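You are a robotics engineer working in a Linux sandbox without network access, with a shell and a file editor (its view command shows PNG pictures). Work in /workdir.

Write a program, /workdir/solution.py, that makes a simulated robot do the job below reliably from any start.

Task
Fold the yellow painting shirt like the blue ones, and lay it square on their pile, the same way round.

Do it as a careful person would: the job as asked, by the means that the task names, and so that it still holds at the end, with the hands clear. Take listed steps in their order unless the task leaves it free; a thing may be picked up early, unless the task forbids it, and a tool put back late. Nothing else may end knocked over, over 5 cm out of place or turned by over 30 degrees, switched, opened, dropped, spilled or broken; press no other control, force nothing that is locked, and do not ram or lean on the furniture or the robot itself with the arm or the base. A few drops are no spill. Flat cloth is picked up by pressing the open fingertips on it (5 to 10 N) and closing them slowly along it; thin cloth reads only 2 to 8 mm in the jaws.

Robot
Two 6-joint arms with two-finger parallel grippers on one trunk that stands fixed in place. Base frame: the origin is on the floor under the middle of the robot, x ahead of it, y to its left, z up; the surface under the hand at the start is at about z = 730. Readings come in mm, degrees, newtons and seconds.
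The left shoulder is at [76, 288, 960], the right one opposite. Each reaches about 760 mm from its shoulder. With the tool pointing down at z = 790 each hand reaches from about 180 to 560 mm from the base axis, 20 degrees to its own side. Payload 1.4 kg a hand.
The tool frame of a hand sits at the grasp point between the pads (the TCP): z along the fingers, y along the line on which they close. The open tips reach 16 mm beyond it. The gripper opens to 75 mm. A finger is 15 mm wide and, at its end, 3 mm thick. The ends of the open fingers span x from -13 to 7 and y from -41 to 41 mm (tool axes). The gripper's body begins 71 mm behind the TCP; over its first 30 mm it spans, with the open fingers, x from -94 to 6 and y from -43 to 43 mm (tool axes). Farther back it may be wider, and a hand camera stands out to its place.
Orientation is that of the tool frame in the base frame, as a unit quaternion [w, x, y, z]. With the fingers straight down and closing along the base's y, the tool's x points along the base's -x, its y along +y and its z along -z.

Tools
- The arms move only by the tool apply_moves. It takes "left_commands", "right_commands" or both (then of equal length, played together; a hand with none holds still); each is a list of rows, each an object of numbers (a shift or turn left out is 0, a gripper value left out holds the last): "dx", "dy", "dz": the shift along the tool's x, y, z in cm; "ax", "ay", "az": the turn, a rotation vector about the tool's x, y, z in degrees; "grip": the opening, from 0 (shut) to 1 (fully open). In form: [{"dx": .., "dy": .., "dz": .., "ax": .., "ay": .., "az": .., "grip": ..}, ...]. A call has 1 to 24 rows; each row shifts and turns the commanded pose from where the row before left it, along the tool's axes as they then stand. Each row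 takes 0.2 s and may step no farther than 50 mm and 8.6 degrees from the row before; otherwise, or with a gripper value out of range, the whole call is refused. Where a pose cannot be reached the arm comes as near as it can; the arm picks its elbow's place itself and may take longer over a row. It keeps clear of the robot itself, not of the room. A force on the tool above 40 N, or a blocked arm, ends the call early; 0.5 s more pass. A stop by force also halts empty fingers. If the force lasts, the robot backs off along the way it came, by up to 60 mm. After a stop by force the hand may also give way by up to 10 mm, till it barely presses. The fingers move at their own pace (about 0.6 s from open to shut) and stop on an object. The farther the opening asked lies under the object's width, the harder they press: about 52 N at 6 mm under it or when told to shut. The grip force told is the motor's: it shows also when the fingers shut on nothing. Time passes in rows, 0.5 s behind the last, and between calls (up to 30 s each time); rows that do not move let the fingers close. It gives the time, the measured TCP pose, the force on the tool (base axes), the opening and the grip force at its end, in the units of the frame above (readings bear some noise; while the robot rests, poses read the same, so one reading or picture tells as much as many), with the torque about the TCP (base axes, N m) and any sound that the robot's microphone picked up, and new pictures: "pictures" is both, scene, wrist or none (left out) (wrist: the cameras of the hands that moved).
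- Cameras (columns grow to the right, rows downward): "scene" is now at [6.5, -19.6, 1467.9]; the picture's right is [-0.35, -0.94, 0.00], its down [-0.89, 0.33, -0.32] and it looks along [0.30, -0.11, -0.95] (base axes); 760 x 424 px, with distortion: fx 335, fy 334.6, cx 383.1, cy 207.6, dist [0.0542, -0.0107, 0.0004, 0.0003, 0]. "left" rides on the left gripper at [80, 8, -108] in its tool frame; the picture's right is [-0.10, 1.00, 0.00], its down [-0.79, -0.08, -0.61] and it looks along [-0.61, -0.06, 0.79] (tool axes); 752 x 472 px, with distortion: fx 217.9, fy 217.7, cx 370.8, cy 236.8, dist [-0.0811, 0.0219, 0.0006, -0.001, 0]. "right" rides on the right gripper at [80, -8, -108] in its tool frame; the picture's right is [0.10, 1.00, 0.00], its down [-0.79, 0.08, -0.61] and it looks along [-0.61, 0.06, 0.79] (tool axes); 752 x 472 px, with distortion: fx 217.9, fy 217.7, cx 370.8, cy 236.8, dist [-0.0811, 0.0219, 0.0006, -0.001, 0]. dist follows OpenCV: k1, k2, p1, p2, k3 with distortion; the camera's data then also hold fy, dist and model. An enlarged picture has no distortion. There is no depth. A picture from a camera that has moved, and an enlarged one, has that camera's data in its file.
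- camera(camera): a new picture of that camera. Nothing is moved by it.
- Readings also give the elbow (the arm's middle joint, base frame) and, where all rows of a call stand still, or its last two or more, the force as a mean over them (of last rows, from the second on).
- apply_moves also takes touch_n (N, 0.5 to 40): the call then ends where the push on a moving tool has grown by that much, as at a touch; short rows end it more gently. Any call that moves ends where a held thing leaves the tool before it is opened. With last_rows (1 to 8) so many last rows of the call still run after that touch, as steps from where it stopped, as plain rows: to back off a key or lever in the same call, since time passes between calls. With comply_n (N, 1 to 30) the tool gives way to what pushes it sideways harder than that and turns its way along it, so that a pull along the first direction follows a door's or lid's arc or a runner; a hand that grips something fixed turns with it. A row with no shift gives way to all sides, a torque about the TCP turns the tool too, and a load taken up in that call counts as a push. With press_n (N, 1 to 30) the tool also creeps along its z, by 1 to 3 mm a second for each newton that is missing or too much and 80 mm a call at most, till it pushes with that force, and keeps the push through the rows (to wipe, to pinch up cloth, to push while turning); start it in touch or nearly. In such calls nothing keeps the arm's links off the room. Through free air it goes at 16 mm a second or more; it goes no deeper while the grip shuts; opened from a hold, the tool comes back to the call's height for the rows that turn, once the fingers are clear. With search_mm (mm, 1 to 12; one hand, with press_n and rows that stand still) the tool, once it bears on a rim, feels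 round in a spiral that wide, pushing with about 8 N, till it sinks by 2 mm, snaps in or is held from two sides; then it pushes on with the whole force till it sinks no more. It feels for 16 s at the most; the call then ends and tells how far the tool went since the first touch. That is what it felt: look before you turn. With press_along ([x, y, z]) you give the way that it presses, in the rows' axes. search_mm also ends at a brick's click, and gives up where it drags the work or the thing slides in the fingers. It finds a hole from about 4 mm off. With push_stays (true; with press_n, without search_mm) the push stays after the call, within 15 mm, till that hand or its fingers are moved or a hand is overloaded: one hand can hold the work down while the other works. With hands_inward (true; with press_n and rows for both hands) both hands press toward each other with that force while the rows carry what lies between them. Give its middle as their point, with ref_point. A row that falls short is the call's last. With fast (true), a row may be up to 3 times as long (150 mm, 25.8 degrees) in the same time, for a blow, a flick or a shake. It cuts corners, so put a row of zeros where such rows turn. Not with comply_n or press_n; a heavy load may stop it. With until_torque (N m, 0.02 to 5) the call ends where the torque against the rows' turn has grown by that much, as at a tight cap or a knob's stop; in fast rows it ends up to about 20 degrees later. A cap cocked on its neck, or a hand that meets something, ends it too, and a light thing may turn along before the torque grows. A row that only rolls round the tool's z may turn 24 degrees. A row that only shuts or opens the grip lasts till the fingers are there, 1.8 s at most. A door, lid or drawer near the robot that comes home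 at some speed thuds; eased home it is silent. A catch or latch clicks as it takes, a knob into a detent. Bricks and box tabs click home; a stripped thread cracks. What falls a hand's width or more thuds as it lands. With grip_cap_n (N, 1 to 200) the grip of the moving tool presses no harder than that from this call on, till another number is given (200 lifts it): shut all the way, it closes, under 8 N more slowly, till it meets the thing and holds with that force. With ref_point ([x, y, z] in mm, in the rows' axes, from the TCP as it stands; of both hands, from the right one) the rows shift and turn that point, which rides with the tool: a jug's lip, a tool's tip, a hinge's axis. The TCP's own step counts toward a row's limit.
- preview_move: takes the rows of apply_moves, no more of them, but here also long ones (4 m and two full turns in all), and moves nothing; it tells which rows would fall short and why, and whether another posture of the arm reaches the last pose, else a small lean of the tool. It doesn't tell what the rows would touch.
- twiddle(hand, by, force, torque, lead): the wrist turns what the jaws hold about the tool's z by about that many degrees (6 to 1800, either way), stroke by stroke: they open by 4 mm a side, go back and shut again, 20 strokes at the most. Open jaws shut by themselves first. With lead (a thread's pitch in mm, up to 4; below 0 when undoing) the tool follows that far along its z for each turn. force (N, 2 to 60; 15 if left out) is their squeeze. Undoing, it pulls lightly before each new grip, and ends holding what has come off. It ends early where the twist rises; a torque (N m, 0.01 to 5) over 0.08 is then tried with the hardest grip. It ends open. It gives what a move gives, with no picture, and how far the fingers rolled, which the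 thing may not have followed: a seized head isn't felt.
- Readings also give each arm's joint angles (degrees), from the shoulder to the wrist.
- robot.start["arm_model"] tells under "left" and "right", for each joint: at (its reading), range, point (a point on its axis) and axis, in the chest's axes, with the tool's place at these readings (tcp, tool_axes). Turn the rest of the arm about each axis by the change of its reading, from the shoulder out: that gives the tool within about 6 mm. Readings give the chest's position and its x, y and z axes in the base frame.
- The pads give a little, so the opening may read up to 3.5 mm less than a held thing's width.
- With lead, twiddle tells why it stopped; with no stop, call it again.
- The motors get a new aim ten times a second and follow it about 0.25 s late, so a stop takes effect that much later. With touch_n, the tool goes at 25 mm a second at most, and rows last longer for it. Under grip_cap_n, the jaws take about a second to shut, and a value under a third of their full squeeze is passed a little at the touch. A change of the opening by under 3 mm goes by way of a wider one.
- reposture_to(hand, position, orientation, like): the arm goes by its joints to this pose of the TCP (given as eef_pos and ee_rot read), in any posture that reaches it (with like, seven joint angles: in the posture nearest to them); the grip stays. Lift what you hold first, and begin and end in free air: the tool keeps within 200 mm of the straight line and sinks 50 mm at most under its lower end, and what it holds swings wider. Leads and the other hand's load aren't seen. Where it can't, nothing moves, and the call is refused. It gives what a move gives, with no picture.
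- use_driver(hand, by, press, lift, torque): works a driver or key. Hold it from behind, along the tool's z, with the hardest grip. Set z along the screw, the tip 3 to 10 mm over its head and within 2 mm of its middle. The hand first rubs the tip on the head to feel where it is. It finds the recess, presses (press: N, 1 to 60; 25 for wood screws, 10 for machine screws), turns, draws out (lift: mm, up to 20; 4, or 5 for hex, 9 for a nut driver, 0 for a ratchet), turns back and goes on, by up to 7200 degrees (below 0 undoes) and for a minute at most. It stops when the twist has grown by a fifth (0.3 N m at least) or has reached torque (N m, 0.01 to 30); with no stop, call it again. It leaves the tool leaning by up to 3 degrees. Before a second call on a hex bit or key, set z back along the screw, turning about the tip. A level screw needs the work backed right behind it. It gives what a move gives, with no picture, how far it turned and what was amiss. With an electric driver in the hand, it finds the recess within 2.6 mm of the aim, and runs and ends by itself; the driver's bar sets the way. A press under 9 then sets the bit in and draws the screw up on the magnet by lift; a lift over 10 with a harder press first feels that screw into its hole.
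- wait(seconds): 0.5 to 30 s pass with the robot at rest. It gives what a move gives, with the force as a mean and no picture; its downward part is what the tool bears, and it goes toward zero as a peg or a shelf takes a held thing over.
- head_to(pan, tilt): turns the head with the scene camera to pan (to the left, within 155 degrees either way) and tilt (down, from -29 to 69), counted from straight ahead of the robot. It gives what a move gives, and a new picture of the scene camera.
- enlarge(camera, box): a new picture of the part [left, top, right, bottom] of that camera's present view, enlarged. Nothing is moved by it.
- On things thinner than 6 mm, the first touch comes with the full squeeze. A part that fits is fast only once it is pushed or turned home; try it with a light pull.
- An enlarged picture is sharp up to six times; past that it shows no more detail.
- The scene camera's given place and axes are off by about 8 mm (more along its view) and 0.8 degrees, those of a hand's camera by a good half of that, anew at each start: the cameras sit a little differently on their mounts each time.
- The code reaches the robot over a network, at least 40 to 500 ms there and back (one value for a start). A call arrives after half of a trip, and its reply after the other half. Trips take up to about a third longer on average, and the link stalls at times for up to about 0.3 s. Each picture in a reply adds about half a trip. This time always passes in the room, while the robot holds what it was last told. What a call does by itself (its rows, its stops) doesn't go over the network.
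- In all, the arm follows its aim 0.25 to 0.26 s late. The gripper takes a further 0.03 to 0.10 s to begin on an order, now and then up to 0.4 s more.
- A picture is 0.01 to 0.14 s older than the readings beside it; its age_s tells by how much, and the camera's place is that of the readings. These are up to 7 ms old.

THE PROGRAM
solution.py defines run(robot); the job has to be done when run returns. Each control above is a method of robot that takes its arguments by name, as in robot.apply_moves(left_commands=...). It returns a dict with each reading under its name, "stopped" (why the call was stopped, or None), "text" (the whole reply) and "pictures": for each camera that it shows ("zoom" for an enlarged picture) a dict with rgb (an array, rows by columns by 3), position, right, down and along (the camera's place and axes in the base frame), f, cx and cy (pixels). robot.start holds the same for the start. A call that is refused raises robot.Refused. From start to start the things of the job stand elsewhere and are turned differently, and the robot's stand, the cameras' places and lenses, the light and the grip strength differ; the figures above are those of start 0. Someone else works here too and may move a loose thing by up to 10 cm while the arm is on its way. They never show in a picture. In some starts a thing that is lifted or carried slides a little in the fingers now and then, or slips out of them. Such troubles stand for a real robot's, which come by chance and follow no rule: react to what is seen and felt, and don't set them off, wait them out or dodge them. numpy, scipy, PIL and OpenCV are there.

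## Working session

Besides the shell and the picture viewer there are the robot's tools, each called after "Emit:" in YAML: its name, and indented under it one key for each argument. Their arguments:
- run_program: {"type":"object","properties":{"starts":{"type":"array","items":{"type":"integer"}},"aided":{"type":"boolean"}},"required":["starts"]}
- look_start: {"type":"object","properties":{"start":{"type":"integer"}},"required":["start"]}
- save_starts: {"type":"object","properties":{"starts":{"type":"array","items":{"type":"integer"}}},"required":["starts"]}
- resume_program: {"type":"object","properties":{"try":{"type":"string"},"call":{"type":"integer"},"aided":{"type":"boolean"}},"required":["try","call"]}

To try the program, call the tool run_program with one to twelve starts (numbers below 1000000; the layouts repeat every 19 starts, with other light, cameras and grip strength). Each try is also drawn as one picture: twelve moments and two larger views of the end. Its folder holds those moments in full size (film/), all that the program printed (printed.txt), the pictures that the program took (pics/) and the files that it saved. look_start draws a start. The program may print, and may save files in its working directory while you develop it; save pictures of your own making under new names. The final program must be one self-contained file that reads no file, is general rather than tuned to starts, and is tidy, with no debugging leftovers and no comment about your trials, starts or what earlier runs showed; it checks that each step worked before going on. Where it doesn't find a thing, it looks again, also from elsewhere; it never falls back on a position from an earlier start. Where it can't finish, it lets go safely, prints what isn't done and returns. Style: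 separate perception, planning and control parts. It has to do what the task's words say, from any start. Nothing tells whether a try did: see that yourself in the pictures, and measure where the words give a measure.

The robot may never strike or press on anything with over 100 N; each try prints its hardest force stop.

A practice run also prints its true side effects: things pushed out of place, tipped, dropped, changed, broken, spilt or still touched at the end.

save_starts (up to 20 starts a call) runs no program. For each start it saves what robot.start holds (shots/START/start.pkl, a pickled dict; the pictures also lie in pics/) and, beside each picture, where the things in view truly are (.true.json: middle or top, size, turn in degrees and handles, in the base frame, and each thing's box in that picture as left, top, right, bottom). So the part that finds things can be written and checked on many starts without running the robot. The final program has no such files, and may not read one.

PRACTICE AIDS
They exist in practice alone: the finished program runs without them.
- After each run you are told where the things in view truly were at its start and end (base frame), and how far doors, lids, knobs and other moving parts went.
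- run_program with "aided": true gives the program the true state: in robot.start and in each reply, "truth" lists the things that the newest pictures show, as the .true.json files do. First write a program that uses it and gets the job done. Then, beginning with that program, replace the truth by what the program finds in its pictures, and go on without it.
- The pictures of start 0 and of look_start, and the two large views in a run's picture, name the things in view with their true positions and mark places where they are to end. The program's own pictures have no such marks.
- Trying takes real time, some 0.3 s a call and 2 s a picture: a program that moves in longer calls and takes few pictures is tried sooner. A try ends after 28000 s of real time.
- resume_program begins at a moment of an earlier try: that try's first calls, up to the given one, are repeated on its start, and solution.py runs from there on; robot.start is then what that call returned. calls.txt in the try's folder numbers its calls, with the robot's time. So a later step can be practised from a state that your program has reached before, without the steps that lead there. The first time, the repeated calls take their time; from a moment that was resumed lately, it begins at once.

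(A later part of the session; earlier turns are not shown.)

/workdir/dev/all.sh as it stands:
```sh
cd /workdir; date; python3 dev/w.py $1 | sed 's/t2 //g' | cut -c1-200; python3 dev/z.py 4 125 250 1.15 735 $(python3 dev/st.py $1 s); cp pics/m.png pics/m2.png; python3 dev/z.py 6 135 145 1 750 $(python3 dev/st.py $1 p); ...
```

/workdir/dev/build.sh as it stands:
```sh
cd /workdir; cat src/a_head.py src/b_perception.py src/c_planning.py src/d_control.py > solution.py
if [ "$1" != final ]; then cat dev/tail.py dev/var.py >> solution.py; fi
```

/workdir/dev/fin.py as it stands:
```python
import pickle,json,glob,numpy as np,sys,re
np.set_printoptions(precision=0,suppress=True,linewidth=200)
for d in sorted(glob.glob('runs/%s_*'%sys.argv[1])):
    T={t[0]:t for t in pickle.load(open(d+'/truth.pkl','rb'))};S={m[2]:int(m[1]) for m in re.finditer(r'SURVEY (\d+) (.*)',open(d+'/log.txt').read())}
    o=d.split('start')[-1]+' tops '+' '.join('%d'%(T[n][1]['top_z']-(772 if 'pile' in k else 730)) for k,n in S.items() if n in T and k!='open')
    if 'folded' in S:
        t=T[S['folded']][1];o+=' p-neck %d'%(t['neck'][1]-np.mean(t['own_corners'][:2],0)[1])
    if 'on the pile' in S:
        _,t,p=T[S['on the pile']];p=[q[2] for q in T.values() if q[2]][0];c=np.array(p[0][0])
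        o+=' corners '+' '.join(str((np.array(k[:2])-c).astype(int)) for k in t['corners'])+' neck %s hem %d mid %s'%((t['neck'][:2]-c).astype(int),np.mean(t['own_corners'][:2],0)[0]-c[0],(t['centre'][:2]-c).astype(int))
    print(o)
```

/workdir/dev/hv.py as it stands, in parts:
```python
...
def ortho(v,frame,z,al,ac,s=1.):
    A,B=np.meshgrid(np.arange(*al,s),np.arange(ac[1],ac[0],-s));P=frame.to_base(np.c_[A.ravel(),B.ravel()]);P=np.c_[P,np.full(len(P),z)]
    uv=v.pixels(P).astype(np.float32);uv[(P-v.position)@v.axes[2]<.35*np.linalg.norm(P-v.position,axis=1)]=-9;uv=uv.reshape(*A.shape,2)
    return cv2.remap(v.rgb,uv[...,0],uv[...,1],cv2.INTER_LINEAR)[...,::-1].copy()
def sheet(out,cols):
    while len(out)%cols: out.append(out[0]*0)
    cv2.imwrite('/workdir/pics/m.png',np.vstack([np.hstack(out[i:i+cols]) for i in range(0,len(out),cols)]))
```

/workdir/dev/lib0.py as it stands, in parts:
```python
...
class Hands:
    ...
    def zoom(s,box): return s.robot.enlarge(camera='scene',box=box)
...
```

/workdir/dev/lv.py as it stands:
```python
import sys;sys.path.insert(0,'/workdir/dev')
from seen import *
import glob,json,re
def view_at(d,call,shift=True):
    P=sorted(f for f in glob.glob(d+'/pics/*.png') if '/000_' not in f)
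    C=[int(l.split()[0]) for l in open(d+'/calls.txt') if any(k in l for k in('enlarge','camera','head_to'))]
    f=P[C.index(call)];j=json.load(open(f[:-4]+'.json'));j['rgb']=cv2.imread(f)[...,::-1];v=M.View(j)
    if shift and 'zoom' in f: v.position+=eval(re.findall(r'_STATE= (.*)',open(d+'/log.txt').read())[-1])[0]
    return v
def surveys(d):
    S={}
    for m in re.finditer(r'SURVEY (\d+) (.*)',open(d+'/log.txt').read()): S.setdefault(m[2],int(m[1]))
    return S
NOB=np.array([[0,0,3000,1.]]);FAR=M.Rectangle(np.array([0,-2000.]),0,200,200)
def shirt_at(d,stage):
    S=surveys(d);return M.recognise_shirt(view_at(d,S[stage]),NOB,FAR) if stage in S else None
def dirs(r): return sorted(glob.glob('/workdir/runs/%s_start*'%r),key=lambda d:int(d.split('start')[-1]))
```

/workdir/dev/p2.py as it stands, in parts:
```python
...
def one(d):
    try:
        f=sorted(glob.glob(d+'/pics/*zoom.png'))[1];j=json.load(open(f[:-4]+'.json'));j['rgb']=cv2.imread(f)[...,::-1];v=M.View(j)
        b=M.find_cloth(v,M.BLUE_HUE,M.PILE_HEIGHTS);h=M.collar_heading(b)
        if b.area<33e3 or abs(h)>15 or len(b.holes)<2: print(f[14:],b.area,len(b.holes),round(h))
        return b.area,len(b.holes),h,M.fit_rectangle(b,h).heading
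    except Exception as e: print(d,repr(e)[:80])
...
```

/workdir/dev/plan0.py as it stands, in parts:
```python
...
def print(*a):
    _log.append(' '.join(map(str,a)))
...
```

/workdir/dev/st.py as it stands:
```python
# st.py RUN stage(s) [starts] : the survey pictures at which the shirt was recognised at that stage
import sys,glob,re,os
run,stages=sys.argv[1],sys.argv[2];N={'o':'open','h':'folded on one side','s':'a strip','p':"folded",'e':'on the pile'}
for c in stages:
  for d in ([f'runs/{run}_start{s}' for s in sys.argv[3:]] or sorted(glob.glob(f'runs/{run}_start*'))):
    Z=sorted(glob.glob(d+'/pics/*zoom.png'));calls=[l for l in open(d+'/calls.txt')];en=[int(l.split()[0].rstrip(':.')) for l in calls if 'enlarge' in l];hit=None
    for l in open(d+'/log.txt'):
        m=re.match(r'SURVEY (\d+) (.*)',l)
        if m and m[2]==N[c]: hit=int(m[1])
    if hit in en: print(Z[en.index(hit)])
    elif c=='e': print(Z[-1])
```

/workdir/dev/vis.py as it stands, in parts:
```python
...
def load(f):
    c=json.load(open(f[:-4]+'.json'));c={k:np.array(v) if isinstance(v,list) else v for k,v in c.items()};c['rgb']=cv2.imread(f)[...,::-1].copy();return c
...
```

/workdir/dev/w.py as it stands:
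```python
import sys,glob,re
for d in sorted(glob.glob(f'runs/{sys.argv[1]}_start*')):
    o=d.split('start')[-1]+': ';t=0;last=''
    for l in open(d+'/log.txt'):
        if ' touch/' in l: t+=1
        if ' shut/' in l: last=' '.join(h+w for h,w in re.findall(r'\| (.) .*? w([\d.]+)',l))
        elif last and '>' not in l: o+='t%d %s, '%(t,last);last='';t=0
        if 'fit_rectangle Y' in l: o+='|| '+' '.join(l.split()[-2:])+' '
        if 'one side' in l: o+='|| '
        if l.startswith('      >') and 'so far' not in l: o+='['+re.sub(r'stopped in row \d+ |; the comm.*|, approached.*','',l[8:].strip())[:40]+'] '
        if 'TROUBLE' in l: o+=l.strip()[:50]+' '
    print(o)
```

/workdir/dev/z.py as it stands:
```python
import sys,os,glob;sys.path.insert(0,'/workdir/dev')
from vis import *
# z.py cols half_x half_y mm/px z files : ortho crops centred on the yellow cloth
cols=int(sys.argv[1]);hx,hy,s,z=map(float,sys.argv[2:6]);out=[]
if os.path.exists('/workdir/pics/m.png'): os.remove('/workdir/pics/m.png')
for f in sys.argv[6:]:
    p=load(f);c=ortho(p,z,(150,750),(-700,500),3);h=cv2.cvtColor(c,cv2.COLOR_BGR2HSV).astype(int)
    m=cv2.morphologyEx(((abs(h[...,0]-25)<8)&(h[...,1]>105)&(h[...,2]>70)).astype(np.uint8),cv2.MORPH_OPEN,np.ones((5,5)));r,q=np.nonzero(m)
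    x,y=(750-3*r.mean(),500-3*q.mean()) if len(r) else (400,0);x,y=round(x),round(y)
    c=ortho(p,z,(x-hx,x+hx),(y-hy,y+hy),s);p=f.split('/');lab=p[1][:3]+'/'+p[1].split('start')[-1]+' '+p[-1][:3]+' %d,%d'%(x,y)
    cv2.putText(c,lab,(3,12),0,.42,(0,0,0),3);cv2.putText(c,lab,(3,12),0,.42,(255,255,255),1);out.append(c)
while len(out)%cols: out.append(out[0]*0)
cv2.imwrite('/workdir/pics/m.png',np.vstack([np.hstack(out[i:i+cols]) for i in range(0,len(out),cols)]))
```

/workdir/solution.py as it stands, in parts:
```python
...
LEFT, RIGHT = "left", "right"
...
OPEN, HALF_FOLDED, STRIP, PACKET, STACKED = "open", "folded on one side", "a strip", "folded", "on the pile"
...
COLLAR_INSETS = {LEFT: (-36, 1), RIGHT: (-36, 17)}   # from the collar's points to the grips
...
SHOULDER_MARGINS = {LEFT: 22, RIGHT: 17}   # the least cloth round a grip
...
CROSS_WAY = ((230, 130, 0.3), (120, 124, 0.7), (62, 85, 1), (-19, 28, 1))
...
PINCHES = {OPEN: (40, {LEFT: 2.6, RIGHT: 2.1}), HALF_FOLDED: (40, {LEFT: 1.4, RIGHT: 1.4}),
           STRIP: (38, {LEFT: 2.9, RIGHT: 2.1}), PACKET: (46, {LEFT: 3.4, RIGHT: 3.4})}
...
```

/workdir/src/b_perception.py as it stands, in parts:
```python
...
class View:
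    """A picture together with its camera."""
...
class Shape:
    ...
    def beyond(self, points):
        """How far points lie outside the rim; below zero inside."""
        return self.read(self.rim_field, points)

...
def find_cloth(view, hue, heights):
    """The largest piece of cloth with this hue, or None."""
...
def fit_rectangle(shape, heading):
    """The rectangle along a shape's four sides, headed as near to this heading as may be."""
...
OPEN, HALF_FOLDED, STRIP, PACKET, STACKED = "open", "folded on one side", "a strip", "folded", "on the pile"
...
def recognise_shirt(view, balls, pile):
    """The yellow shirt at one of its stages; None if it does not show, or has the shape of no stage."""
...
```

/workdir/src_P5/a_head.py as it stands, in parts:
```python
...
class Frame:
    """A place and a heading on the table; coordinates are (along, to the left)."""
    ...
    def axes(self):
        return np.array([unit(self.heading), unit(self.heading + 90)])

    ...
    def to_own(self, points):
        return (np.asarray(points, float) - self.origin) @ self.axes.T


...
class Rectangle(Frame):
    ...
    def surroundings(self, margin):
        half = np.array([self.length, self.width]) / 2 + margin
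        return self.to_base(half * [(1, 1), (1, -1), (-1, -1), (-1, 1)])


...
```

Emit:
run_program:
  starts: [1001,1002,1003,1004,1005,1006,1007,1008,1009,1010,1018,1019]

```text
start 1001: the program ran to its end; ended at 182 s after 80 calls; force stops 0; side effects: none; picture: runs/031_start1001/film.png
truly, at the start (base frame, mm): yellow painting shirt middle [414.0, 172.0, 732.0], its own corners (two of the hem, then the upper outer ends) [[190.0, 347.0, 732.0], [176.0, 15.0, 732.0], [519.0, -85.0, 733.0], [539.0, 419.0, 733.0]], the middle of its top edge [617.0, 163.0, 732.0], 100% lying open; folded painting shirt middle [308.0, -333.0, 761.0], turned -89.0 degrees; folded painting shirt middle [306.0, -330.0, 740.0], turned -91.0 degrees
truly, at the end (base frame, mm): yellow painting shirt middle [291.0, -326.0, 785.0], its own corners (two of the hem, then the upper outer ends) [[376.0, -311.0, 781.0], [370.0, -345.0, 780.0], [353.0, -282.0, 788.0], [243.0, -291.0, 791.0]], the middle of its top edge [412.0, -318.0, 773.0], 28% lying open; folded painting shirt middle [308.0, -333.0, 761.0], turned -89.0 degrees; folded painting shirt middle [306.0, -330.0, 740.0], turned -91.0 degrees
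truly, parts that move: door lever turns from 0 (shut) to 40 (open) degrees: -0 at the start, -0 to -0 on the way, -0 at the end
Done: the shirt lies folded on the pile.

start 1002: the program ran to its end; ended at 171 s after 81 calls; force stops 0; side effects: none; picture: runs/031_start1002/film.png
truly, at the start (base frame, mm): yellow painting shirt middle [470.0, 62.0, 732.0], its own corners (two of the hem, then the upper outer ends) [[217.0, 193.0, 732.0], [265.0, -136.0, 732.0], [620.0, -171.0, 733.0], [547.0, 328.0, 733.0]], the middle of its top edge [671.0, 91.0, 732.0], 100% lying open; folded painting shirt middle [358.0, -383.0, 761.0], turned -89.0 degrees; folded painting shirt middle [356.0, -380.0, 740.0], turned -91.0 degrees
truly, at the end (base frame, mm): yellow painting shirt middle [336.0, -382.0, 785.0], its own corners (two of the hem, then the upper outer ends) [[407.0, -345.0, 782.0], [418.0, -389.0, 779.0], [389.0, -340.0, 792.0], [298.0, -331.0, 781.0]], the middle of its top edge [460.0, -392.0, 773.0], 29% lying open; folded painting shirt middle [358.0, -383.0, 761.0], turned -89.0 degrees; folded painting shirt middle [356.0, -380.0, 740.0], turned -91.0 degrees
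truly, parts that move: door lever turns from 0 (shut) to 40 (open) degrees: -0 at the start, -0 to -0 on the way, -0 at the end
Not done: the shirt is on the pile, but a part sticks out by 18 mm

start 1003: the program ran to its end; ended at 190 s after 87 calls; force stops 0; side effects: none; picture: runs/031_start1003/film.png
truly, at the start (base frame, mm): yellow painting shirt middle [409.0, 33.0, 732.0], its own corners (two of the hem, then the upper outer ends) [[184.0, 208.0, 732.0], [171.0, -125.0, 732.0], [514.0, -224.0, 733.0], [534.0, 280.0, 733.0]], the middle of its top edge [612.0, 25.0, 732.0], 100% lying open; folded painting shirt middle [358.0, -433.0, 761.0], turned -89.0 degrees; folded painting shirt middle [356.0, -430.0, 740.0], turned -91.0 degrees
truly, at the end (base frame, mm): yellow painting shirt middle [351.0, -435.0, 783.0], its own corners (two of the hem, then the upper outer ends) [[415.0, -406.0, 779.0], [412.0, -460.0, 784.0], [405.0, -383.0, 790.0], [373.0, -462.0, 779.0]], the middle of its top edge [477.0, -457.0, 770.0], 30% lying open; door lever middle [39.0, 551.0, 1021.0], turned to -0.0 degrees (shut 0.0, open 40.0); folded painting shirt middle [358.0, -433.0, 761.0], turned -89.0 degrees; folded painting shirt middle [356.0, -430.0, 740.0], turned -91.0 degrees
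truly, parts that move: door lever turns from 0 (shut) to 40 (open) degrees: -0 at the start, -0 to -0 on the way, -0 at the end
Done: the shirt lies folded on the pile.

start 1004: the program ran to its end; ended at 189 s after 88 calls; force stops 0; side effects: none; picture: runs/031_start1004/film.png
truly, at the start (base frame, mm): yellow painting shirt middle [502.0, 52.0, 732.0], its own corners (two of the hem, then the upper outer ends) [[302.0, 255.0, 732.0], [246.0, -73.0, 732.0], [572.0, -216.0, 732.0], [658.0, 281.0, 733.0]], the middle of its top edge [702.0, 17.0, 732.0], 100% lying open; folded painting shirt middle [408.0, -383.0, 761.0], turned -89.0 degrees; folded painting shirt middle [406.0, -380.0, 740.0], turned -91.0 degrees
truly, at the end (base frame, mm): yellow painting shirt middle [398.0, -387.0, 783.0], its own corners (two of the hem, then the upper outer ends) [[473.0, -352.0, 781.0], [467.0, -418.0, 781.0], [451.0, -337.0, 793.0], [418.0, -406.0, 779.0]], the middle of its top edge [520.0, -397.0, 773.0], 29% lying open; folded painting shirt middle [408.0, -383.0, 761.0], turned -89.0 degrees; folded painting shirt middle [406.0, -380.0, 740.0], turned -91.0 degrees
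truly, parts that move: door lever turns from 0 (shut) to 40 (open) degrees: -0 at the start, -0 to -0 on the way, -0 at the end
Done: the shirt lies folded on the pile.

start 1005: the program ran to its end; ended at 211 s after 87 calls; force stops 0; side effects: none; picture: runs/031_start1005/film.png
truly, at the start (base frame, mm): yellow painting shirt middle [460.0, 155.0, 732.0], its own corners (two of the hem, then the upper outer ends) [[240.0, 336.0, 732.0], [219.0, 4.0, 732.0], [559.0, -104.0, 733.0], [591.0, 400.0, 733.0]], the middle of its top edge [663.0, 143.0, 732.0], 100% lying open; folded painting shirt middle [358.0, -333.0, 761.0], turned -89.0 degrees; folded painting shirt middle [356.0, -330.0, 740.0], turned -91.0 degrees
truly, at the end (base frame, mm): yellow painting shirt middle [343.0, -333.0, 784.0], its own corners (two of the hem, then the upper outer ends) [[420.0, -301.0, 781.0], [429.0, -333.0, 781.0], [402.0, -301.0, 782.0], [313.0, -270.0, 785.0]], the middle of its top edge [460.0, -330.0, 773.0], 28% lying open; folded painting shirt middle [358.0, -333.0, 761.0], turned -89.0 degrees; folded painting shirt middle [356.0, -330.0, 740.0], turned -91.0 degrees
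truly, parts that move: door lever turns from 0 (shut) to 40 (open) degrees: -0 at the start, -0 to -0 on the way, -0 at the end
Done: the shirt lies folded on the pile.

start 1006: the program ran to its end; ended at 179 s after 87 calls; force stops 0; side effects: none; picture: runs/031_start1006/film.png
truly, at the start (base frame, mm): yellow painting shirt middle [480.0, 33.0, 732.0], its own corners (two of the hem, then the upper outer ends) [[263.0, 219.0, 732.0], [235.0, -113.0, 732.0], [573.0, -228.0, 733.0], [616.0, 275.0, 733.0]], the middle of its top edge [682.0, 16.0, 732.0], 100% lying open; folded painting shirt middle [358.0, -433.0, 761.0], turned -89.0 degrees; folded painting shirt middle [356.0, -430.0, 740.0], turned -91.0 degrees
truly, at the end (base frame, mm): yellow painting shirt middle [350.0, -433.0, 784.0], its own corners (two of the hem, then the upper outer ends) [[431.0, -408.0, 781.0], [431.0, -475.0, 785.0], [401.0, -391.0, 787.0], [375.0, -456.0, 777.0]], the middle of its top edge [462.0, -449.0, 773.0], 28% lying open; folded painting shirt middle [358.0, -433.0, 761.0], turned -89.0 degrees; folded painting shirt middle [356.0, -430.0, 740.0], turned -91.0 degrees
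truly, parts that move: door lever turns from 0 (shut) to 40 (open) degrees: -0 at the start, -0 to -0 on the way, -0 at the end
Done: the shirt lies folded on the pile.

start 1007: the program ran to its end; ended at 181 s after 88 calls; force stops 0; side effects: none; picture: runs/031_start1007/film.png
truly, at the start (base frame, mm): yellow painting shirt middle [406.0, -83.0, 732.0], its own corners (two of the hem, then the upper outer ends) [[167.0, 73.0, 732.0], [182.0, -260.0, 732.0], [532.0, -330.0, 733.0], [509.0, 174.0, 733.0]], the middle of its top edge [609.0, -74.0, 732.0], 100% lying open; folded painting shirt middle [308.0, -483.0, 761.0], turned -89.0 degrees; folded painting shirt middle [306.0, -480.0, 740.0], turned -91.0 degrees
truly, at the end (base frame, mm): yellow painting shirt middle [292.0, -478.0, 784.0], its own corners (two of the hem, then the upper outer ends) [[354.0, -459.0, 780.0], [361.0, -491.0, 781.0], [351.0, -435.0, 788.0], [326.0, -501.0, 780.0]], the middle of its top edge [412.0, -482.0, 773.0], 29% lying open; folded painting shirt middle [307.0, -484.0, 761.0], turned -89.0 degrees; folded painting shirt middle [306.0, -480.0, 740.0], turned -91.0 degrees; door lever middle [-11.0, 501.0, 1021.0], turned to -0.0 degrees (shut 0.0, open 40.0)
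truly, parts that move: door lever turns from 0 (shut) to 40 (open) degrees: -0 at the start, -0 to -0 on the way, -0 at the end
Done: the shirt lies folded on the pile.

start 1008: the program ran to its end; ended at 193 s after 93 calls; force stops 0; side effects: none; picture: runs/031_start1008/film.png
truly, at the start (base frame, mm): yellow painting shirt middle [416.0, 80.0, 732.0], its own corners (two of the hem, then the upper outer ends) [[196.0, 262.0, 732.0], [174.0, -70.0, 732.0], [514.0, -179.0, 733.0], [547.0, 324.0, 733.0]], the middle of its top edge [619.0, 67.0, 732.0], 100% lying open; folded painting shirt middle [308.0, -383.0, 761.0], turned -89.0 degrees; folded painting shirt middle [306.0, -380.0, 740.0], turned -91.0 degrees
truly, at the end (base frame, mm): yellow painting shirt middle [288.0, -380.0, 784.0], its own corners (two of the hem, then the upper outer ends) [[349.0, -353.0, 780.0], [365.0, -378.0, 780.0], [331.0, -328.0, 785.0], [331.0, -373.0, 777.0]], the middle of its top edge [407.0, -379.0, 773.0], 28% lying open; folded painting shirt middle [307.0, -384.0, 761.0], turned -89.0 degrees; folded painting shirt middle [306.0, -380.0, 740.0], turned -91.0 degrees
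Done: the shirt lies folded on the pile.

start 1009: the program ran to its end; ended at 193 s after 81 calls; force stops 0; side effects: none; picture: runs/031_start1009/film.png
truly, at the start (base frame, mm): yellow painting shirt middle [470.0, -23.0, 732.0], its own corners (two of the hem, then the upper outer ends) [[263.0, 173.0, 732.0], [218.0, -156.0, 732.0], [549.0, -289.0, 733.0], [618.0, 211.0, 733.0]], the middle of its top edge [671.0, -51.0, 732.0], 100% lying open; folded painting shirt middle [358.0, -483.0, 761.0], turned -89.0 degrees; folded painting shirt middle [356.0, -480.0, 740.0], turned -91.0 degrees
truly, at the end (base frame, mm): yellow painting shirt middle [337.0, -475.0, 784.0], its own corners (two of the hem, then the upper outer ends) [[408.0, -442.0, 783.0], [404.0, -501.0, 782.0], [399.0, -428.0, 789.0], [319.0, -428.0, 796.0]], the middle of its top edge [466.0, -483.0, 773.0], 29% lying open; folded painting shirt middle [357.0, -484.0, 761.0], turned -89.0 degrees; folded painting shirt middle [356.0, -480.0, 740.0], turned -91.0 degrees
Done: the shirt lies folded on the pile.

start 1010: the program ran to its end; ended at 194 s after 87 calls; force stops 0; side effects: none; picture: runs/031_start1010/film.png
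truly, at the start (base frame, mm): yellow painting shirt middle [490.0, 10.0, 732.0], its own corners (two of the hem, then the upper outer ends) [[261.0, 180.0, 732.0], [256.0, -153.0, 732.0], [601.0, -244.0, 733.0], [608.0, 260.0, 733.0]], the middle of its top edge [693.0, 7.0, 732.0], 100% lying open; folded painting shirt middle [358.0, -483.0, 761.0], turned -89.0 degrees; folded painting shirt middle [356.0, -480.0, 740.0], turned -91.0 degrees
truly, at the end (base frame, mm): yellow painting shirt middle [343.0, -474.0, 783.0], its own corners (two of the hem, then the upper outer ends) [[416.0, -450.0, 781.0], [426.0, -484.0, 787.0], [398.0, -435.0, 786.0], [354.0, -488.0, 780.0]], the middle of its top edge [460.0, -479.0, 773.0], 28% lying open; door lever middle [39.0, 501.0, 1021.0], turned to -0.0 degrees (shut 0.0, open 40.0); folded painting shirt middle [357.0, -483.0, 761.0], turned -89.0 degrees; folded painting shirt middle [356.0, -480.0, 740.0], turned -92.0 degrees
truly, parts that move: door lever turns from 0 (shut) to 40 (open) degrees: -0 at the start, -0 to -0 on the way, -0 at the end
Done: the shirt lies folded on the pile.

start 1018: the program ran to its end; ended at 164 s after 80 calls; force stops 0; side effects: none; picture: runs/031_start1018/film.png
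truly, at the start (base frame, mm): yellow painting shirt middle [443.0, 35.0, 732.0], its own corners (two of the hem, then the upper outer ends) [[226.0, 220.0, 732.0], [199.0, -112.0, 732.0], [537.0, -225.0, 733.0], [578.0, 278.0, 733.0]], the middle of its top edge [645.0, 19.0, 732.0], 100% lying open; folded painting shirt middle [358.0, -383.0, 761.0], turned -89.0 degrees; folded painting shirt middle [356.0, -380.0, 740.0], turned -91.0 degrees
truly, at the end (base frame, mm): yellow painting shirt middle [345.0, -385.0, 783.0], its own corners (two of the hem, then the upper outer ends) [[421.0, -382.0, 780.0], [420.0, -418.0, 785.0], [395.0, -336.0, 787.0], [367.0, -400.0, 776.0]], the middle of its top edge [459.0, -394.0, 773.0], 28% lying open; folded painting shirt middle [358.0, -383.0, 761.0], turned -89.0 degrees; folded painting shirt middle [356.0, -380.0, 740.0], turned -91.0 degrees
truly, parts that move: door lever turns from 0 (shut) to 40 (open) degrees: -0 at the start, -0 to -0 on the way, -0 at the end
Done: the shirt lies folded on the pile.

start 1019: the program ran to its end; ended at 202 s after 87 calls; force stops 0; side effects: none; picture: runs/031_start1019/film.png
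truly, at the start (base frame, mm): yellow painting shirt middle [443.0, -54.0, 732.0], its own corners (two of the hem, then the upper outer ends) [[187.0, 71.0, 732.0], [243.0, -257.0, 732.0], [599.0, -283.0, 733.0], [513.0, 214.0, 733.0]], the middle of its top edge [643.0, -20.0, 732.0], 100% lying open; folded painting shirt middle [358.0, -483.0, 761.0], turned -89.0 degrees; folded painting shirt middle [356.0, -480.0, 740.0], turned -91.0 degrees
truly, at the end (base frame, mm): yellow painting shirt middle [345.0, -480.0, 783.0], its own corners (two of the hem, then the upper outer ends) [[405.0, -444.0, 780.0], [411.0, -474.0, 778.0], [397.0, -429.0, 787.0], [383.0, -515.0, 780.0]], the middle of its top edge [469.0, -490.0, 773.0], 29% lying open; door lever middle [39.0, 501.0, 1021.0], turned to -0.0 degrees (shut 0.0, open 40.0); folded painting shirt middle [357.0, -484.0, 761.0], turned -89.0 degrees; folded painting shirt middle [356.0, -480.0, 740.0], turned -91.0 degrees
truly, parts that move: door lever turns from 0 (shut) to 40 (open) degrees: -0 at the start, -0 to -0 on the way, -0 at the end
Done: the shirt lies folded on the pile.
```

```bash
cd /workdir && cat > dev/judge.py <<'E'
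# judge.py RUN : measure the end state of clean runs from their pictures
from hv import *
np.set_printoptions(precision=0,suppress=True,linewidth=200)
def view(f): j=json.load(open(f[:-4]+'.json'));j['rgb']=cv2.imread(f)[...,::-1];return M.View(j)
out=[]
for d in dirs(sys.argv[1]):
    Z=sorted(glob.glob(d+'/pics/*zoom.png'));o=view(Z[2]);sc=M.recognise_shirt(o,NOB,FAR).scale;cam=view(sorted(glob.glob(d+'/pics/*scene.png'))[1])
    sh=cam.axes[2]*(cam.position[2]-732)*(1/sc-1)/cam.axes[2,2]
    b,e=view(Z[1]),view(Z[-1]);b.position+=sh;e.position+=sh
    P=M.fit_rectangle(M.find_cloth(b,M.BLUE_HUE,M.PILE_HEIGHTS),0);P.width+=10;s=M.recognise_shirt(e,NOB,P)
    if s is None or s.stage!=M.STACKED: print(d[-4:],'NOT STACKED');continue
    k=s.frame;rim=s.shape.outline;r=k.to_own(rim);c=abs(P.to_own(k.surroundings(0)))-(P.length/2,P.width/2);col=(r[:,0]>k.length/2)
    print(d[-4:],'pile %dx%d shirt %dx%d full %s turn %+.0f worst corner %d out %d collar %d'%(P.length,P.width,k.length,k.width,np.ptp(r,axis=0),k.heading-P.heading,abs(c).max(),k.beyond(rim[~col]).max(),k.beyond(rim[col]).max()))
    im=ortho(e,M.Frame(P.origin,P.heading-90),785,(-135,135),(-150,150),.85)
    q=np.array([((135+v*P.width/2)/.85,(150+u*P.length/2)/.85) for u,v in((1,1),(1,-1),(-1,-1),(-1,1))],np.int32);cv2.polylines(im,[q],True,(255,0,255),1)
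    cv2.putText(im,d.split('start')[-1],(3,14),0,.5,(0,0,0),3);cv2.putText(im,d.split('start')[-1],(3,14),0,.5,(255,255,255),1);out.append(im)
sheet(out,6)
E
python3 dev/judge.py 031
```

```text
1001 pile 215x190 shirt 215x184 full [230. 201.] turn +0 worst corner 4 out 13 collar 11
1002 pile 213x188 shirt 213x187 full [231. 208.] turn +3 worst corner 14 out 18 collar 13
1003 pile 214x188 shirt 219x190 full [235. 198.] turn -1 worst corner 14 out 4 collar 11
1004 pile 213x189 shirt 215x192 full [232. 202.] turn -0 worst corner 11 out 8 collar 13
1005 pile 212x187 shirt 207x187 full [223. 197.] turn +2 worst corner 12 out 7 collar 13
1006 pile 213x187 shirt 206x188 full [223. 194.] turn -4 worst corner 17 out 3 collar 12
1007 pile 213x187 shirt 216x187 full [231. 199.] turn +0 worst corner 3 out 5 collar 11
1008 pile 216x190 shirt 217x185 full [234. 196.] turn +7 worst corner 16 out 8 collar 12
1009 pile 211x185 shirt 219x189 full [240. 198.] turn +3 worst corner 10 out 6 collar 15
1010 pile 212x186 shirt 210x189 full [225. 198.] turn +1 worst corner 7 out 6 collar 12
1018 pile 215x190 shirt 210x192 full [225. 198.] turn -3 worst corner 11 out 4 collar 9
1019 pile 213x187 shirt 217x189 full [239. 204.] turn +4 worst corner 15 out 11 collar 14
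```

View /workdir/pics/m.png

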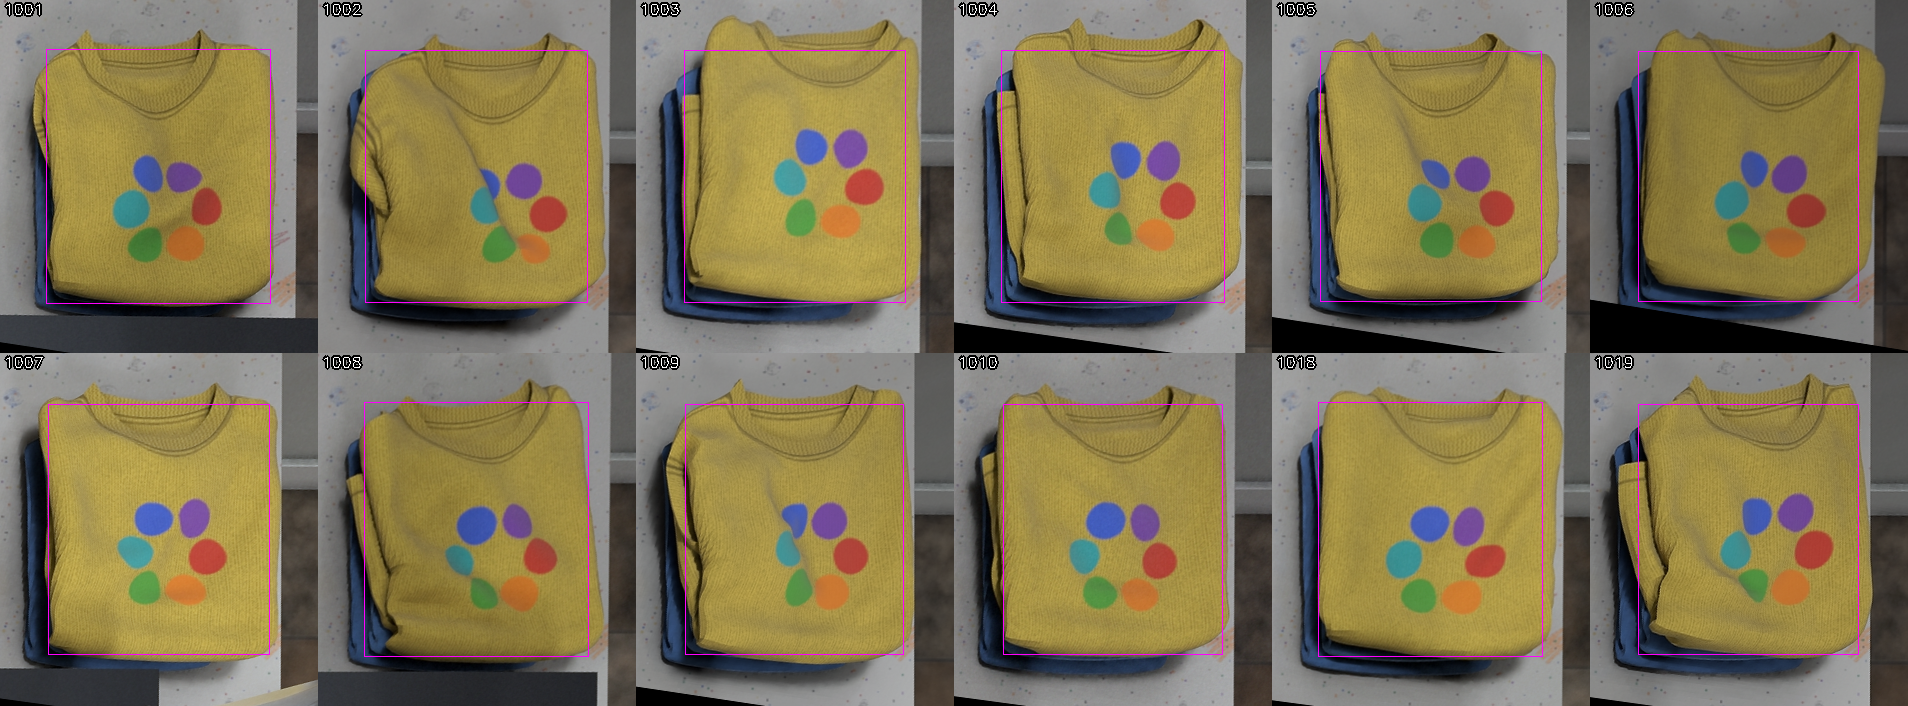

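```bash
cd /workdir && cp -r src src_P6 && cp solution.py dev/final_031.py && cat > dev/var.py <<'E'
_A=dict(COLLAR_INSETS={LEFT:(-41,1),RIGHT:(-39,17)},PINCHES={**PINCHES,STRIP:(44,{LEFT:3.2,RIGHT:2.1})},SHOULDER_MARGINS={LEFT:24,RIGHT:19})
_B=dict(_A,CROSS_WAY=((235,165,0.3),(135,162,0.7),(62,100,1),(-19,28,1)))
_VARIANTS={i:(_A,_B)[i%2] for i in range(19)}
E
sed -i "s|    print(o)|        o+=' sleeve %s'%(np.array(t['own_corners'][3][:2])-c).astype(int)\n    print(o)|" dev/fin.py; sh dev/build.sh; python3 -c "print([(s,'AB'[s%19%2]) for s in range(400,412)])"
```

```text
[(400, 'B'), (401, 'A'), (402, 'B'), (403, 'A'), (404, 'B'), (405, 'A'), (406, 'B'), (407, 'A'), (408, 'B'), (409, 'A'), (410, 'B'), (411, 'A')]
```

Emit:
run_program:
  starts: [400,401,402,403,404,405,406,407,408,409,412,413]
  aided: true

```text
start 400: the program ran to its end; ended at 206 s after 95 calls; force stops 0; side effects: none; picture: runs/032_start400/film.png
truly, at the start (base frame, mm): yellow painting shirt middle [416.0, 81.0, 732.0], its own corners (two of the hem, then the upper outer ends) [[196.0, 262.0, 732.0], [174.0, -70.0, 732.0], [514.0, -179.0, 733.0], [547.0, 325.0, 733.0]], the middle of its top edge [619.0, 67.0, 732.0], 100% lying open; folded painting shirt middle [308.0, -383.0, 761.0], turned -89.0 degrees; folded painting shirt middle [306.0, -380.0, 740.0], turned -91.0 degrees
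truly, at the end (base frame, mm): yellow painting shirt middle [293.0, -380.0, 784.0], its own corners (two of the hem, then the upper outer ends) [[359.0, -351.0, 781.0], [371.0, -386.0, 783.0], [341.0, -332.0, 788.0], [338.0, -358.0, 780.0]], the middle of its top edge [411.0, -387.0, 773.0], 28% lying open; folded painting shirt middle [306.0, -386.0, 761.0], turned -90.0 degrees; folded painting shirt middle [306.0, -380.0, 740.0], turned -91.0 degrees
truly, parts that move: door lever turns from 0 (shut) to 40 (open) degrees: -0 at the start, -0 to -0 on the way, -0 at the end
Done: the shirt lies folded on the pile.

start 401: the program ran to its end; ended at 192 s after 96 calls; force stops 0; side effects: none; picture: runs/032_start401/film.png
truly, at the start (base frame, mm): yellow painting shirt middle [470.0, -23.0, 732.0], its own corners (two of the hem, then the upper outer ends) [[263.0, 173.0, 732.0], [218.0, -156.0, 732.0], [549.0, -289.0, 733.0], [618.0, 211.0, 733.0]], the middle of its top edge [671.0, -51.0, 732.0], 100% lying open; folded painting shirt middle [358.0, -483.0, 761.0], turned -89.0 degrees; folded painting shirt middle [356.0, -480.0, 740.0], turned -91.0 degrees
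truly, at the end (base frame, mm): yellow painting shirt middle [344.0, -484.0, 784.0], its own corners (two of the hem, then the upper outer ends) [[413.0, -455.0, 780.0], [415.0, -495.0, 786.0], [398.0, -438.0, 795.0], [352.0, -482.0, 778.0]], the middle of its top edge [467.0, -498.0, 773.0], 29% lying open; door lever middle [39.0, 501.0, 1021.0], turned to -0.0 degrees (shut 0.0, open 40.0); folded painting shirt middle [357.0, -483.0, 761.0], turned -89.0 degrees; folded painting shirt middle [356.0, -480.0, 740.0], turned -91.0 degrees
truly, parts that move: door lever turns from 0 (shut) to 40 (open) degrees: -0 at the start, -0 to -0 on the way, -0 at the end
Done: the shirt lies folded on the pile.

start 402: the program ran to its end; ended at 183 s after 89 calls; force stops 0; side effects: none; picture: runs/032_start402/film.png
truly, at the start (base frame, mm): yellow painting shirt middle [490.0, 10.0, 732.0], its own corners (two of the hem, then the upper outer ends) [[261.0, 180.0, 732.0], [256.0, -153.0, 732.0], [601.0, -244.0, 733.0], [608.0, 260.0, 733.0]], the middle of its top edge [693.0, 7.0, 732.0], 100% lying open; folded painting shirt middle [358.0, -483.0, 761.0], turned -89.0 degrees; folded painting shirt middle [356.0, -480.0, 740.0], turned -91.0 degrees
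truly, at the end (base frame, mm): yellow painting shirt middle [349.0, -480.0, 785.0], its own corners (two of the hem, then the upper outer ends) [[419.0, -452.0, 780.0], [413.0, -508.0, 783.0], [399.0, -433.0, 796.0], [381.0, -411.0, 781.0]], the middle of its top edge [470.0, -485.0, 772.0], 28% lying open; folded painting shirt middle [356.0, -485.0, 761.0], turned -90.0 degrees; folded painting shirt middle [356.0, -480.0, 740.0], turned -92.0 degrees
truly, parts that move: door lever turns from 0 (shut) to 40 (open) degrees: -0 at the start, -0 to -0 on the way, -0 at the end
Done: the shirt lies folded on the pile.

start 403: the program ran to its end; ended at 186 s after 95 calls; force stops 0; side effects: none; picture: runs/032_start403/film.png
truly, at the start (base frame, mm): yellow painting shirt middle [440.0, 7.0, 732.0], its own corners (two of the hem, then the upper outer ends) [[201.0, 162.0, 732.0], [217.0, -170.0, 732.0], [567.0, -239.0, 732.0], [542.0, 265.0, 733.0]], the middle of its top edge [643.0, 17.0, 732.0], 100% lying open; folded painting shirt middle [308.0, -483.0, 761.0], turned -89.0 degrees; folded painting shirt middle [306.0, -480.0, 740.0], turned -91.0 degrees
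truly, at the end (base frame, mm): yellow painting shirt middle [298.0, -479.0, 784.0], its own corners (two of the hem, then the upper outer ends) [[379.0, -466.0, 781.0], [382.0, -505.0, 786.0], [341.0, -423.0, 795.0], [320.0, -483.0, 776.0]], the middle of its top edge [413.0, -479.0, 773.0], 27% lying open; folded painting shirt middle [308.0, -483.0, 761.0], turned -89.0 degrees; folded painting shirt middle [306.0, -480.0, 740.0], turned -91.0 degrees
truly, parts that move: door lever turns from 0 (shut) to 40 (open) degrees: -0 at the start, -0 to -0 on the way, -0 at the end
Done: the shirt lies folded on the pile.

start 404: the program ran to its end; ended at 191 s after 89 calls; force stops 0; side effects: none; picture: runs/032_start404/film.png
truly, at the start (base frame, mm): yellow painting shirt middle [488.0, 108.0, 732.0], its own corners (two of the hem, then the upper outer ends) [[242.0, 251.0, 732.0], [274.0, -80.0, 732.0], [626.0, -133.0, 733.0], [578.0, 370.0, 733.0]], the middle of its top edge [690.0, 127.0, 732.0], 100% lying open; folded painting shirt middle [408.0, -383.0, 761.0], turned -89.0 degrees; folded painting shirt middle [406.0, -380.0, 740.0], turned -91.0 degrees
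truly, at the end (base frame, mm): yellow painting shirt middle [399.0, -383.0, 784.0], its own corners (two of the hem, then the upper outer ends) [[457.0, -345.0, 781.0], [471.0, -362.0, 781.0], [444.0, -339.0, 787.0], [438.0, -375.0, 779.0]], the middle of its top edge [525.0, -398.0, 771.0], 30% lying open; folded painting shirt middle [408.0, -383.0, 761.0], turned -89.0 degrees; folded painting shirt middle [406.0, -380.0, 740.0], turned -91.0 degrees
truly, parts that move: door lever turns from 0 (shut) to 40 (open) degrees: -0 at the start, -0 to -0 on the way, -0 at the end
Done: the shirt lies folded on the pile.

start 405: the program ran to its end; ended at 190 s after 94 calls; force stops 0; side effects: none; picture: runs/032_start405/film.png
truly, at the start (base frame, mm): yellow painting shirt middle [428.0, -54.0, 732.0], its own corners (two of the hem, then the upper outer ends) [[220.0, 141.0, 732.0], [177.0, -189.0, 732.0], [509.0, -319.0, 733.0], [574.0, 181.0, 733.0]], the middle of its top edge [629.0, -80.0, 732.0], 100% lying open; folded painting shirt middle [308.0, -483.0, 761.0], turned -89.0 degrees; folded painting shirt middle [306.0, -480.0, 740.0], turned -91.0 degrees
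truly, at the end (base frame, mm): yellow painting shirt middle [290.0, -475.0, 785.0], its own corners (two of the hem, then the upper outer ends) [[357.0, -433.0, 782.0], [370.0, -471.0, 780.0], [335.0, -422.0, 794.0], [252.0, -444.0, 780.0]], the middle of its top edge [413.0, -472.0, 773.0], 28% lying open; folded painting shirt middle [308.0, -483.0, 761.0], turned -89.0 degrees; folded painting shirt middle [306.0, -480.0, 740.0], turned -91.0 degrees
Looking again: a place was out of reach
Not done: the shirt is not on the pile, for the hands could not go on (a place was out of reach)

start 406: the program ran to its end; ended at 192 s after 89 calls; force stops 0; side effects: none; picture: runs/032_start406/film.png
truly, at the start (base frame, mm): yellow painting shirt middle [420.0, 84.0, 732.0], its own corners (two of the hem, then the upper outer ends) [[179.0, 237.0, 732.0], [199.0, -96.0, 732.0], [549.0, -161.0, 733.0], [520.0, 343.0, 733.0]], the middle of its top edge [623.0, 96.0, 732.0], 100% lying open; folded painting shirt middle [358.0, -383.0, 761.0], turned -89.0 degrees; folded painting shirt middle [356.0, -380.0, 740.0], turned -91.0 degrees
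truly, at the end (base frame, mm): yellow painting shirt middle [336.0, -379.0, 784.0], its own corners (two of the hem, then the upper outer ends) [[404.0, -361.0, 781.0], [400.0, -381.0, 778.0], [392.0, -340.0, 794.0], [322.0, -294.0, 799.0]], the middle of its top edge [458.0, -359.0, 773.0], 28% lying open; folded painting shirt middle [358.0, -383.0, 761.0], turned -89.0 degrees; folded painting shirt middle [356.0, -380.0, 740.0], turned -91.0 degrees
truly, parts that move: door lever turns from 0 (shut) to 40 (open) degrees: -0 at the start, -0 to -0 on the way, -0 at the end
Done: the shirt lies folded on the pile.

start 407: the program ran to its end; ended at 200 s after 95 calls; force stops 0; side effects: none; picture: runs/032_start407/film.png
truly, at the start (base frame, mm): yellow painting shirt middle [461.0, 57.0, 732.0], its own corners (two of the hem, then the upper outer ends) [[225.0, 217.0, 732.0], [235.0, -116.0, 732.0], [583.0, -192.0, 733.0], [568.0, 312.0, 733.0]], the middle of its top edge [664.0, 63.0, 732.0], 100% lying open; folded painting shirt middle [358.0, -383.0, 761.0], turned -89.0 degrees; folded painting shirt middle [356.0, -380.0, 740.0], turned -91.0 degrees
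truly, at the end (base frame, mm): yellow painting shirt middle [343.0, -378.0, 784.0], its own corners (two of the hem, then the upper outer ends) [[406.0, -351.0, 781.0], [410.0, -392.0, 787.0], [394.0, -329.0, 786.0], [373.0, -373.0, 777.0]], the middle of its top edge [466.0, -377.0, 773.0], 28% lying open; folded painting shirt middle [357.0, -384.0, 761.0], turned -89.0 degrees; folded painting shirt middle [356.0, -380.0, 740.0], turned -91.0 degrees
truly, parts that move: door lever turns from 0 (shut) to 40 (open) degrees: -0 at the start, -0 to -0 on the way, -0 at the end
Done: the shirt lies folded on the pile.

start 408: the program ran to its end; ended at 178 s after 89 calls; force stops 0; side effects: none; picture: runs/032_start408/film.png
truly, at the start (base frame, mm): yellow painting shirt middle [418.0, 94.0, 732.0], its own corners (two of the hem, then the upper outer ends) [[198.0, 274.0, 732.0], [177.0, -58.0, 732.0], [517.0, -165.0, 733.0], [548.0, 338.0, 733.0]], the middle of its top edge [621.0, 81.0, 732.0], 100% lying open; folded painting shirt middle [308.0, -383.0, 761.0], turned -89.0 degrees; folded painting shirt middle [306.0, -380.0, 740.0], turned -91.0 degrees
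truly, at the end (base frame, mm): yellow painting shirt middle [285.0, -377.0, 785.0], its own corners (two of the hem, then the upper outer ends) [[341.0, -319.0, 782.0], [353.0, -378.0, 784.0], [335.0, -330.0, 797.0], [304.0, -300.0, 780.0]], the middle of its top edge [406.0, -361.0, 773.0], 29% lying open; folded painting shirt middle [308.0, -383.0, 761.0], turned -89.0 degrees; folded painting shirt middle [306.0, -380.0, 740.0], turned -91.0 degrees
truly, parts that move: door lever turns from 0 (shut) to 40 (open) degrees: -0 at the start, -0 to -0 on the way, -0 at the end
Done: the shirt lies folded on the pile.

start 409: the program ran to its end; ended at 176 s after 89 calls; force stops 0; side effects: none; picture: runs/032_start409/film.png
truly, at the start (base frame, mm): yellow painting shirt middle [447.0, 97.0, 732.0], its own corners (two of the hem, then the upper outer ends) [[247.0, 300.0, 732.0], [191.0, -29.0, 732.0], [518.0, -171.0, 733.0], [602.0, 326.0, 733.0]], the middle of its top edge [647.0, 63.0, 732.0], 100% lying open; folded painting shirt middle [358.0, -333.0, 761.0], turned -89.0 degrees; folded painting shirt middle [356.0, -330.0, 740.0], turned -91.0 degrees
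truly, at the end (base frame, mm): yellow painting shirt middle [340.0, -328.0, 784.0], its own corners (two of the hem, then the upper outer ends) [[399.0, -304.0, 782.0], [404.0, -344.0, 778.0], [398.0, -282.0, 795.0], [339.0, -318.0, 778.0]], the middle of its top edge [471.0, -334.0, 773.0], 30% lying open; folded painting shirt middle [358.0, -333.0, 761.0], turned -89.0 degrees; folded painting shirt middle [356.0, -330.0, 740.0], turned -91.0 degrees
truly, parts that move: door lever turns from 0 (shut) to 40 (open) degrees: -0 at the start, -0 to -0 on the way, -0 at the end
Done: the shirt lies folded on the pile.

start 412: the program ran to its end; ended at 222 s after 94 calls; force stops 0; side effects: none; picture: runs/032_start412/film.png
truly, at the start (base frame, mm): yellow painting shirt middle [414.0, 172.0, 732.0], its own corners (two of the hem, then the upper outer ends) [[190.0, 347.0, 732.0], [176.0, 15.0, 732.0], [519.0, -85.0, 733.0], [539.0, 419.0, 733.0]], the middle of its top edge [617.0, 163.0, 732.0], 100% lying open; folded painting shirt middle [308.0, -333.0, 761.0], turned -89.0 degrees; folded painting shirt middle [306.0, -330.0, 740.0], turned -91.0 degrees
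truly, at the end (base frame, mm): yellow painting shirt middle [292.0, -332.0, 784.0], its own corners (two of the hem, then the upper outer ends) [[361.0, -309.0, 779.0], [359.0, -362.0, 784.0], [343.0, -290.0, 796.0], [335.0, -293.0, 780.0]], the middle of its top edge [408.0, -326.0, 773.0], 28% lying open; folded painting shirt middle [307.0, -334.0, 761.0], turned -89.0 degrees; folded painting shirt middle [306.0, -330.0, 740.0], turned -91.0 degrees
truly, parts that move: door lever turns from 0 (shut) to 40 (open) degrees: -0 at the start, -0 to -0 on the way, -0 at the end
Done: the shirt lies folded on the pile.

start 413: the program ran to its end; ended at 192 s after 95 calls; force stops 0; side effects: none; picture: runs/032_start413/film.png
truly, at the start (base frame, mm): yellow painting shirt middle [470.0, 62.0, 732.0], its own corners (two of the hem, then the upper outer ends) [[217.0, 193.0, 732.0], [265.0, -136.0, 732.0], [620.0, -171.0, 733.0], [547.0, 328.0, 733.0]], the middle of its top edge [671.0, 91.0, 732.0], 100% lying open; folded painting shirt middle [358.0, -383.0, 761.0], turned -89.0 degrees; folded painting shirt middle [356.0, -380.0, 740.0], turned -91.0 degrees
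truly, at the end (base frame, mm): yellow painting shirt middle [336.0, -380.0, 784.0], its own corners (two of the hem, then the upper outer ends) [[402.0, -324.0, 783.0], [417.0, -386.0, 780.0], [382.0, -333.0, 795.0], [353.0, -369.0, 778.0]], the middle of its top edge [456.0, -384.0, 773.0], 29% lying open; folded painting shirt middle [358.0, -383.0, 761.0], turned -89.0 degrees; folded painting shirt middle [356.0, -380.0, 740.0], turned -91.0 degrees
truly, parts that move: door lever turns from 0 (shut) to 40 (open) degrees: -0 at the start, -0 to -0 on the way, -0 at the end
Done: the shirt lies folded on the pile.
```

```bash
cd /workdir && sh dev/all.sh 032 | sed 's/: .*|| || [^|]*||/:/'; python3 dev/fin.py 032 | sed 's/corners.*neck \[/neck [/'; cp dev/final_031.py solution.py
```

```text
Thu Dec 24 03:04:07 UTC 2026
400: h-98.9 426x172 l3.0 r2.4, l4.2, || h77.2 226x176 l7.2 r7.5, || h4.5 212x184 
401: h-98.6 426x174 l1.9 r4.2, l6.1, || h88.0 224x181 l7.4 r4.6, || h4.0 217x190 
402: h-98.8 426x172 l4.4 r3.1, || h85.7 228x177 l6.4 r8.4, || h4.0 216x187 
403: h-96.7 422x172 l2.6 r3.7, l4.4, || h86.0 220x176 l6.7 r5.9, || h-0.6 213x183 
404: h-99.8 420x172 l3.8 r3.8, || h84.6 208x192 l7.0 r7.9, || h2.6 215x197 
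405: h-99.3 422x174 l0.0 r3.9, l3.9, || h94.6 220x188 l6.9 r4.8, [right hand out of reach] TROUBLE a place was out of reach [right hand out of reach] 
406: h-97.4 423x169 l3.2 r4.0, || h86.3 226x178 l6.0 r7.6, || h3.2 217x185 
407: h-99.7 422x175 l2.8 r5.8, l4.6, || h82.4 226x182 l7.4 r6.6, || h4.1 219x185 
408: h-98.4 426x174 l4.2 r4.9, || h91.0 227x187 l7.0 r5.2, || h7.2 217x180 
409: h-98.1 423x175 l4.1 r5.6, || h83.6 233x179 l7.2 r7.6, || h1.5 225x187 
412: h-100.9 423x169 l2.2 r2.7, l5.1, || h79.5 222x180 l7.2 r5.1, || h3.2 216x183 
413: h-97.6 424x178 l2.9 r5.0, l4.3, || h84.4 223x192 l6.5 r6.5, || h4.5 215x193 
400 tops 19 26 33 33 p-neck 53 neck [103  -4] hem 57 mid [-15   3] sleeve [30 25]
401 tops 22 41 46 37 p-neck 49 neck [109 -15] hem 56 mid [-14  -1] sleeve [-6  1]
402 tops 20 34 36 36 p-neck 58 neck [112  -2] hem 58 mid [-9  3] sleeve [23 72]
403 tops 22 30 36 35 p-neck 44 neck [105   4] hem 72 mid [-10   4] sleeve [12  0]
404 tops 26 26 46 34 p-neck 12 neck [117 -15] hem 56 mid [-9  0] sleeve [30  8]
405 tops 24 36 57 p-neck 52
406 tops 24 35 46 45 p-neck 61 neck [100  24] hem 44 mid [-22   4] sleeve [-36  89]
407 tops 21 35 40 33 p-neck 56 neck [108   6] hem 50 mid [-15   5] sleeve [15 10]
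408 tops 23 32 37 39 p-neck 60 neck [98 22] hem 39 mid [-23   6] sleeve [-4 83]
409 tops 23 39 38 38 p-neck 70 neck [113  -1] hem 43 mid [-18   5] sleeve [-19  15]
412 tops 21 32 36 35 p-neck 51 neck [100   7] hem 52 mid [-16   1] sleeve [27 40]
413 tops 23 39 39 36 p-neck 48 neck [98 -1] hem 51 mid [-22   3] sleeve [-5 14]
```

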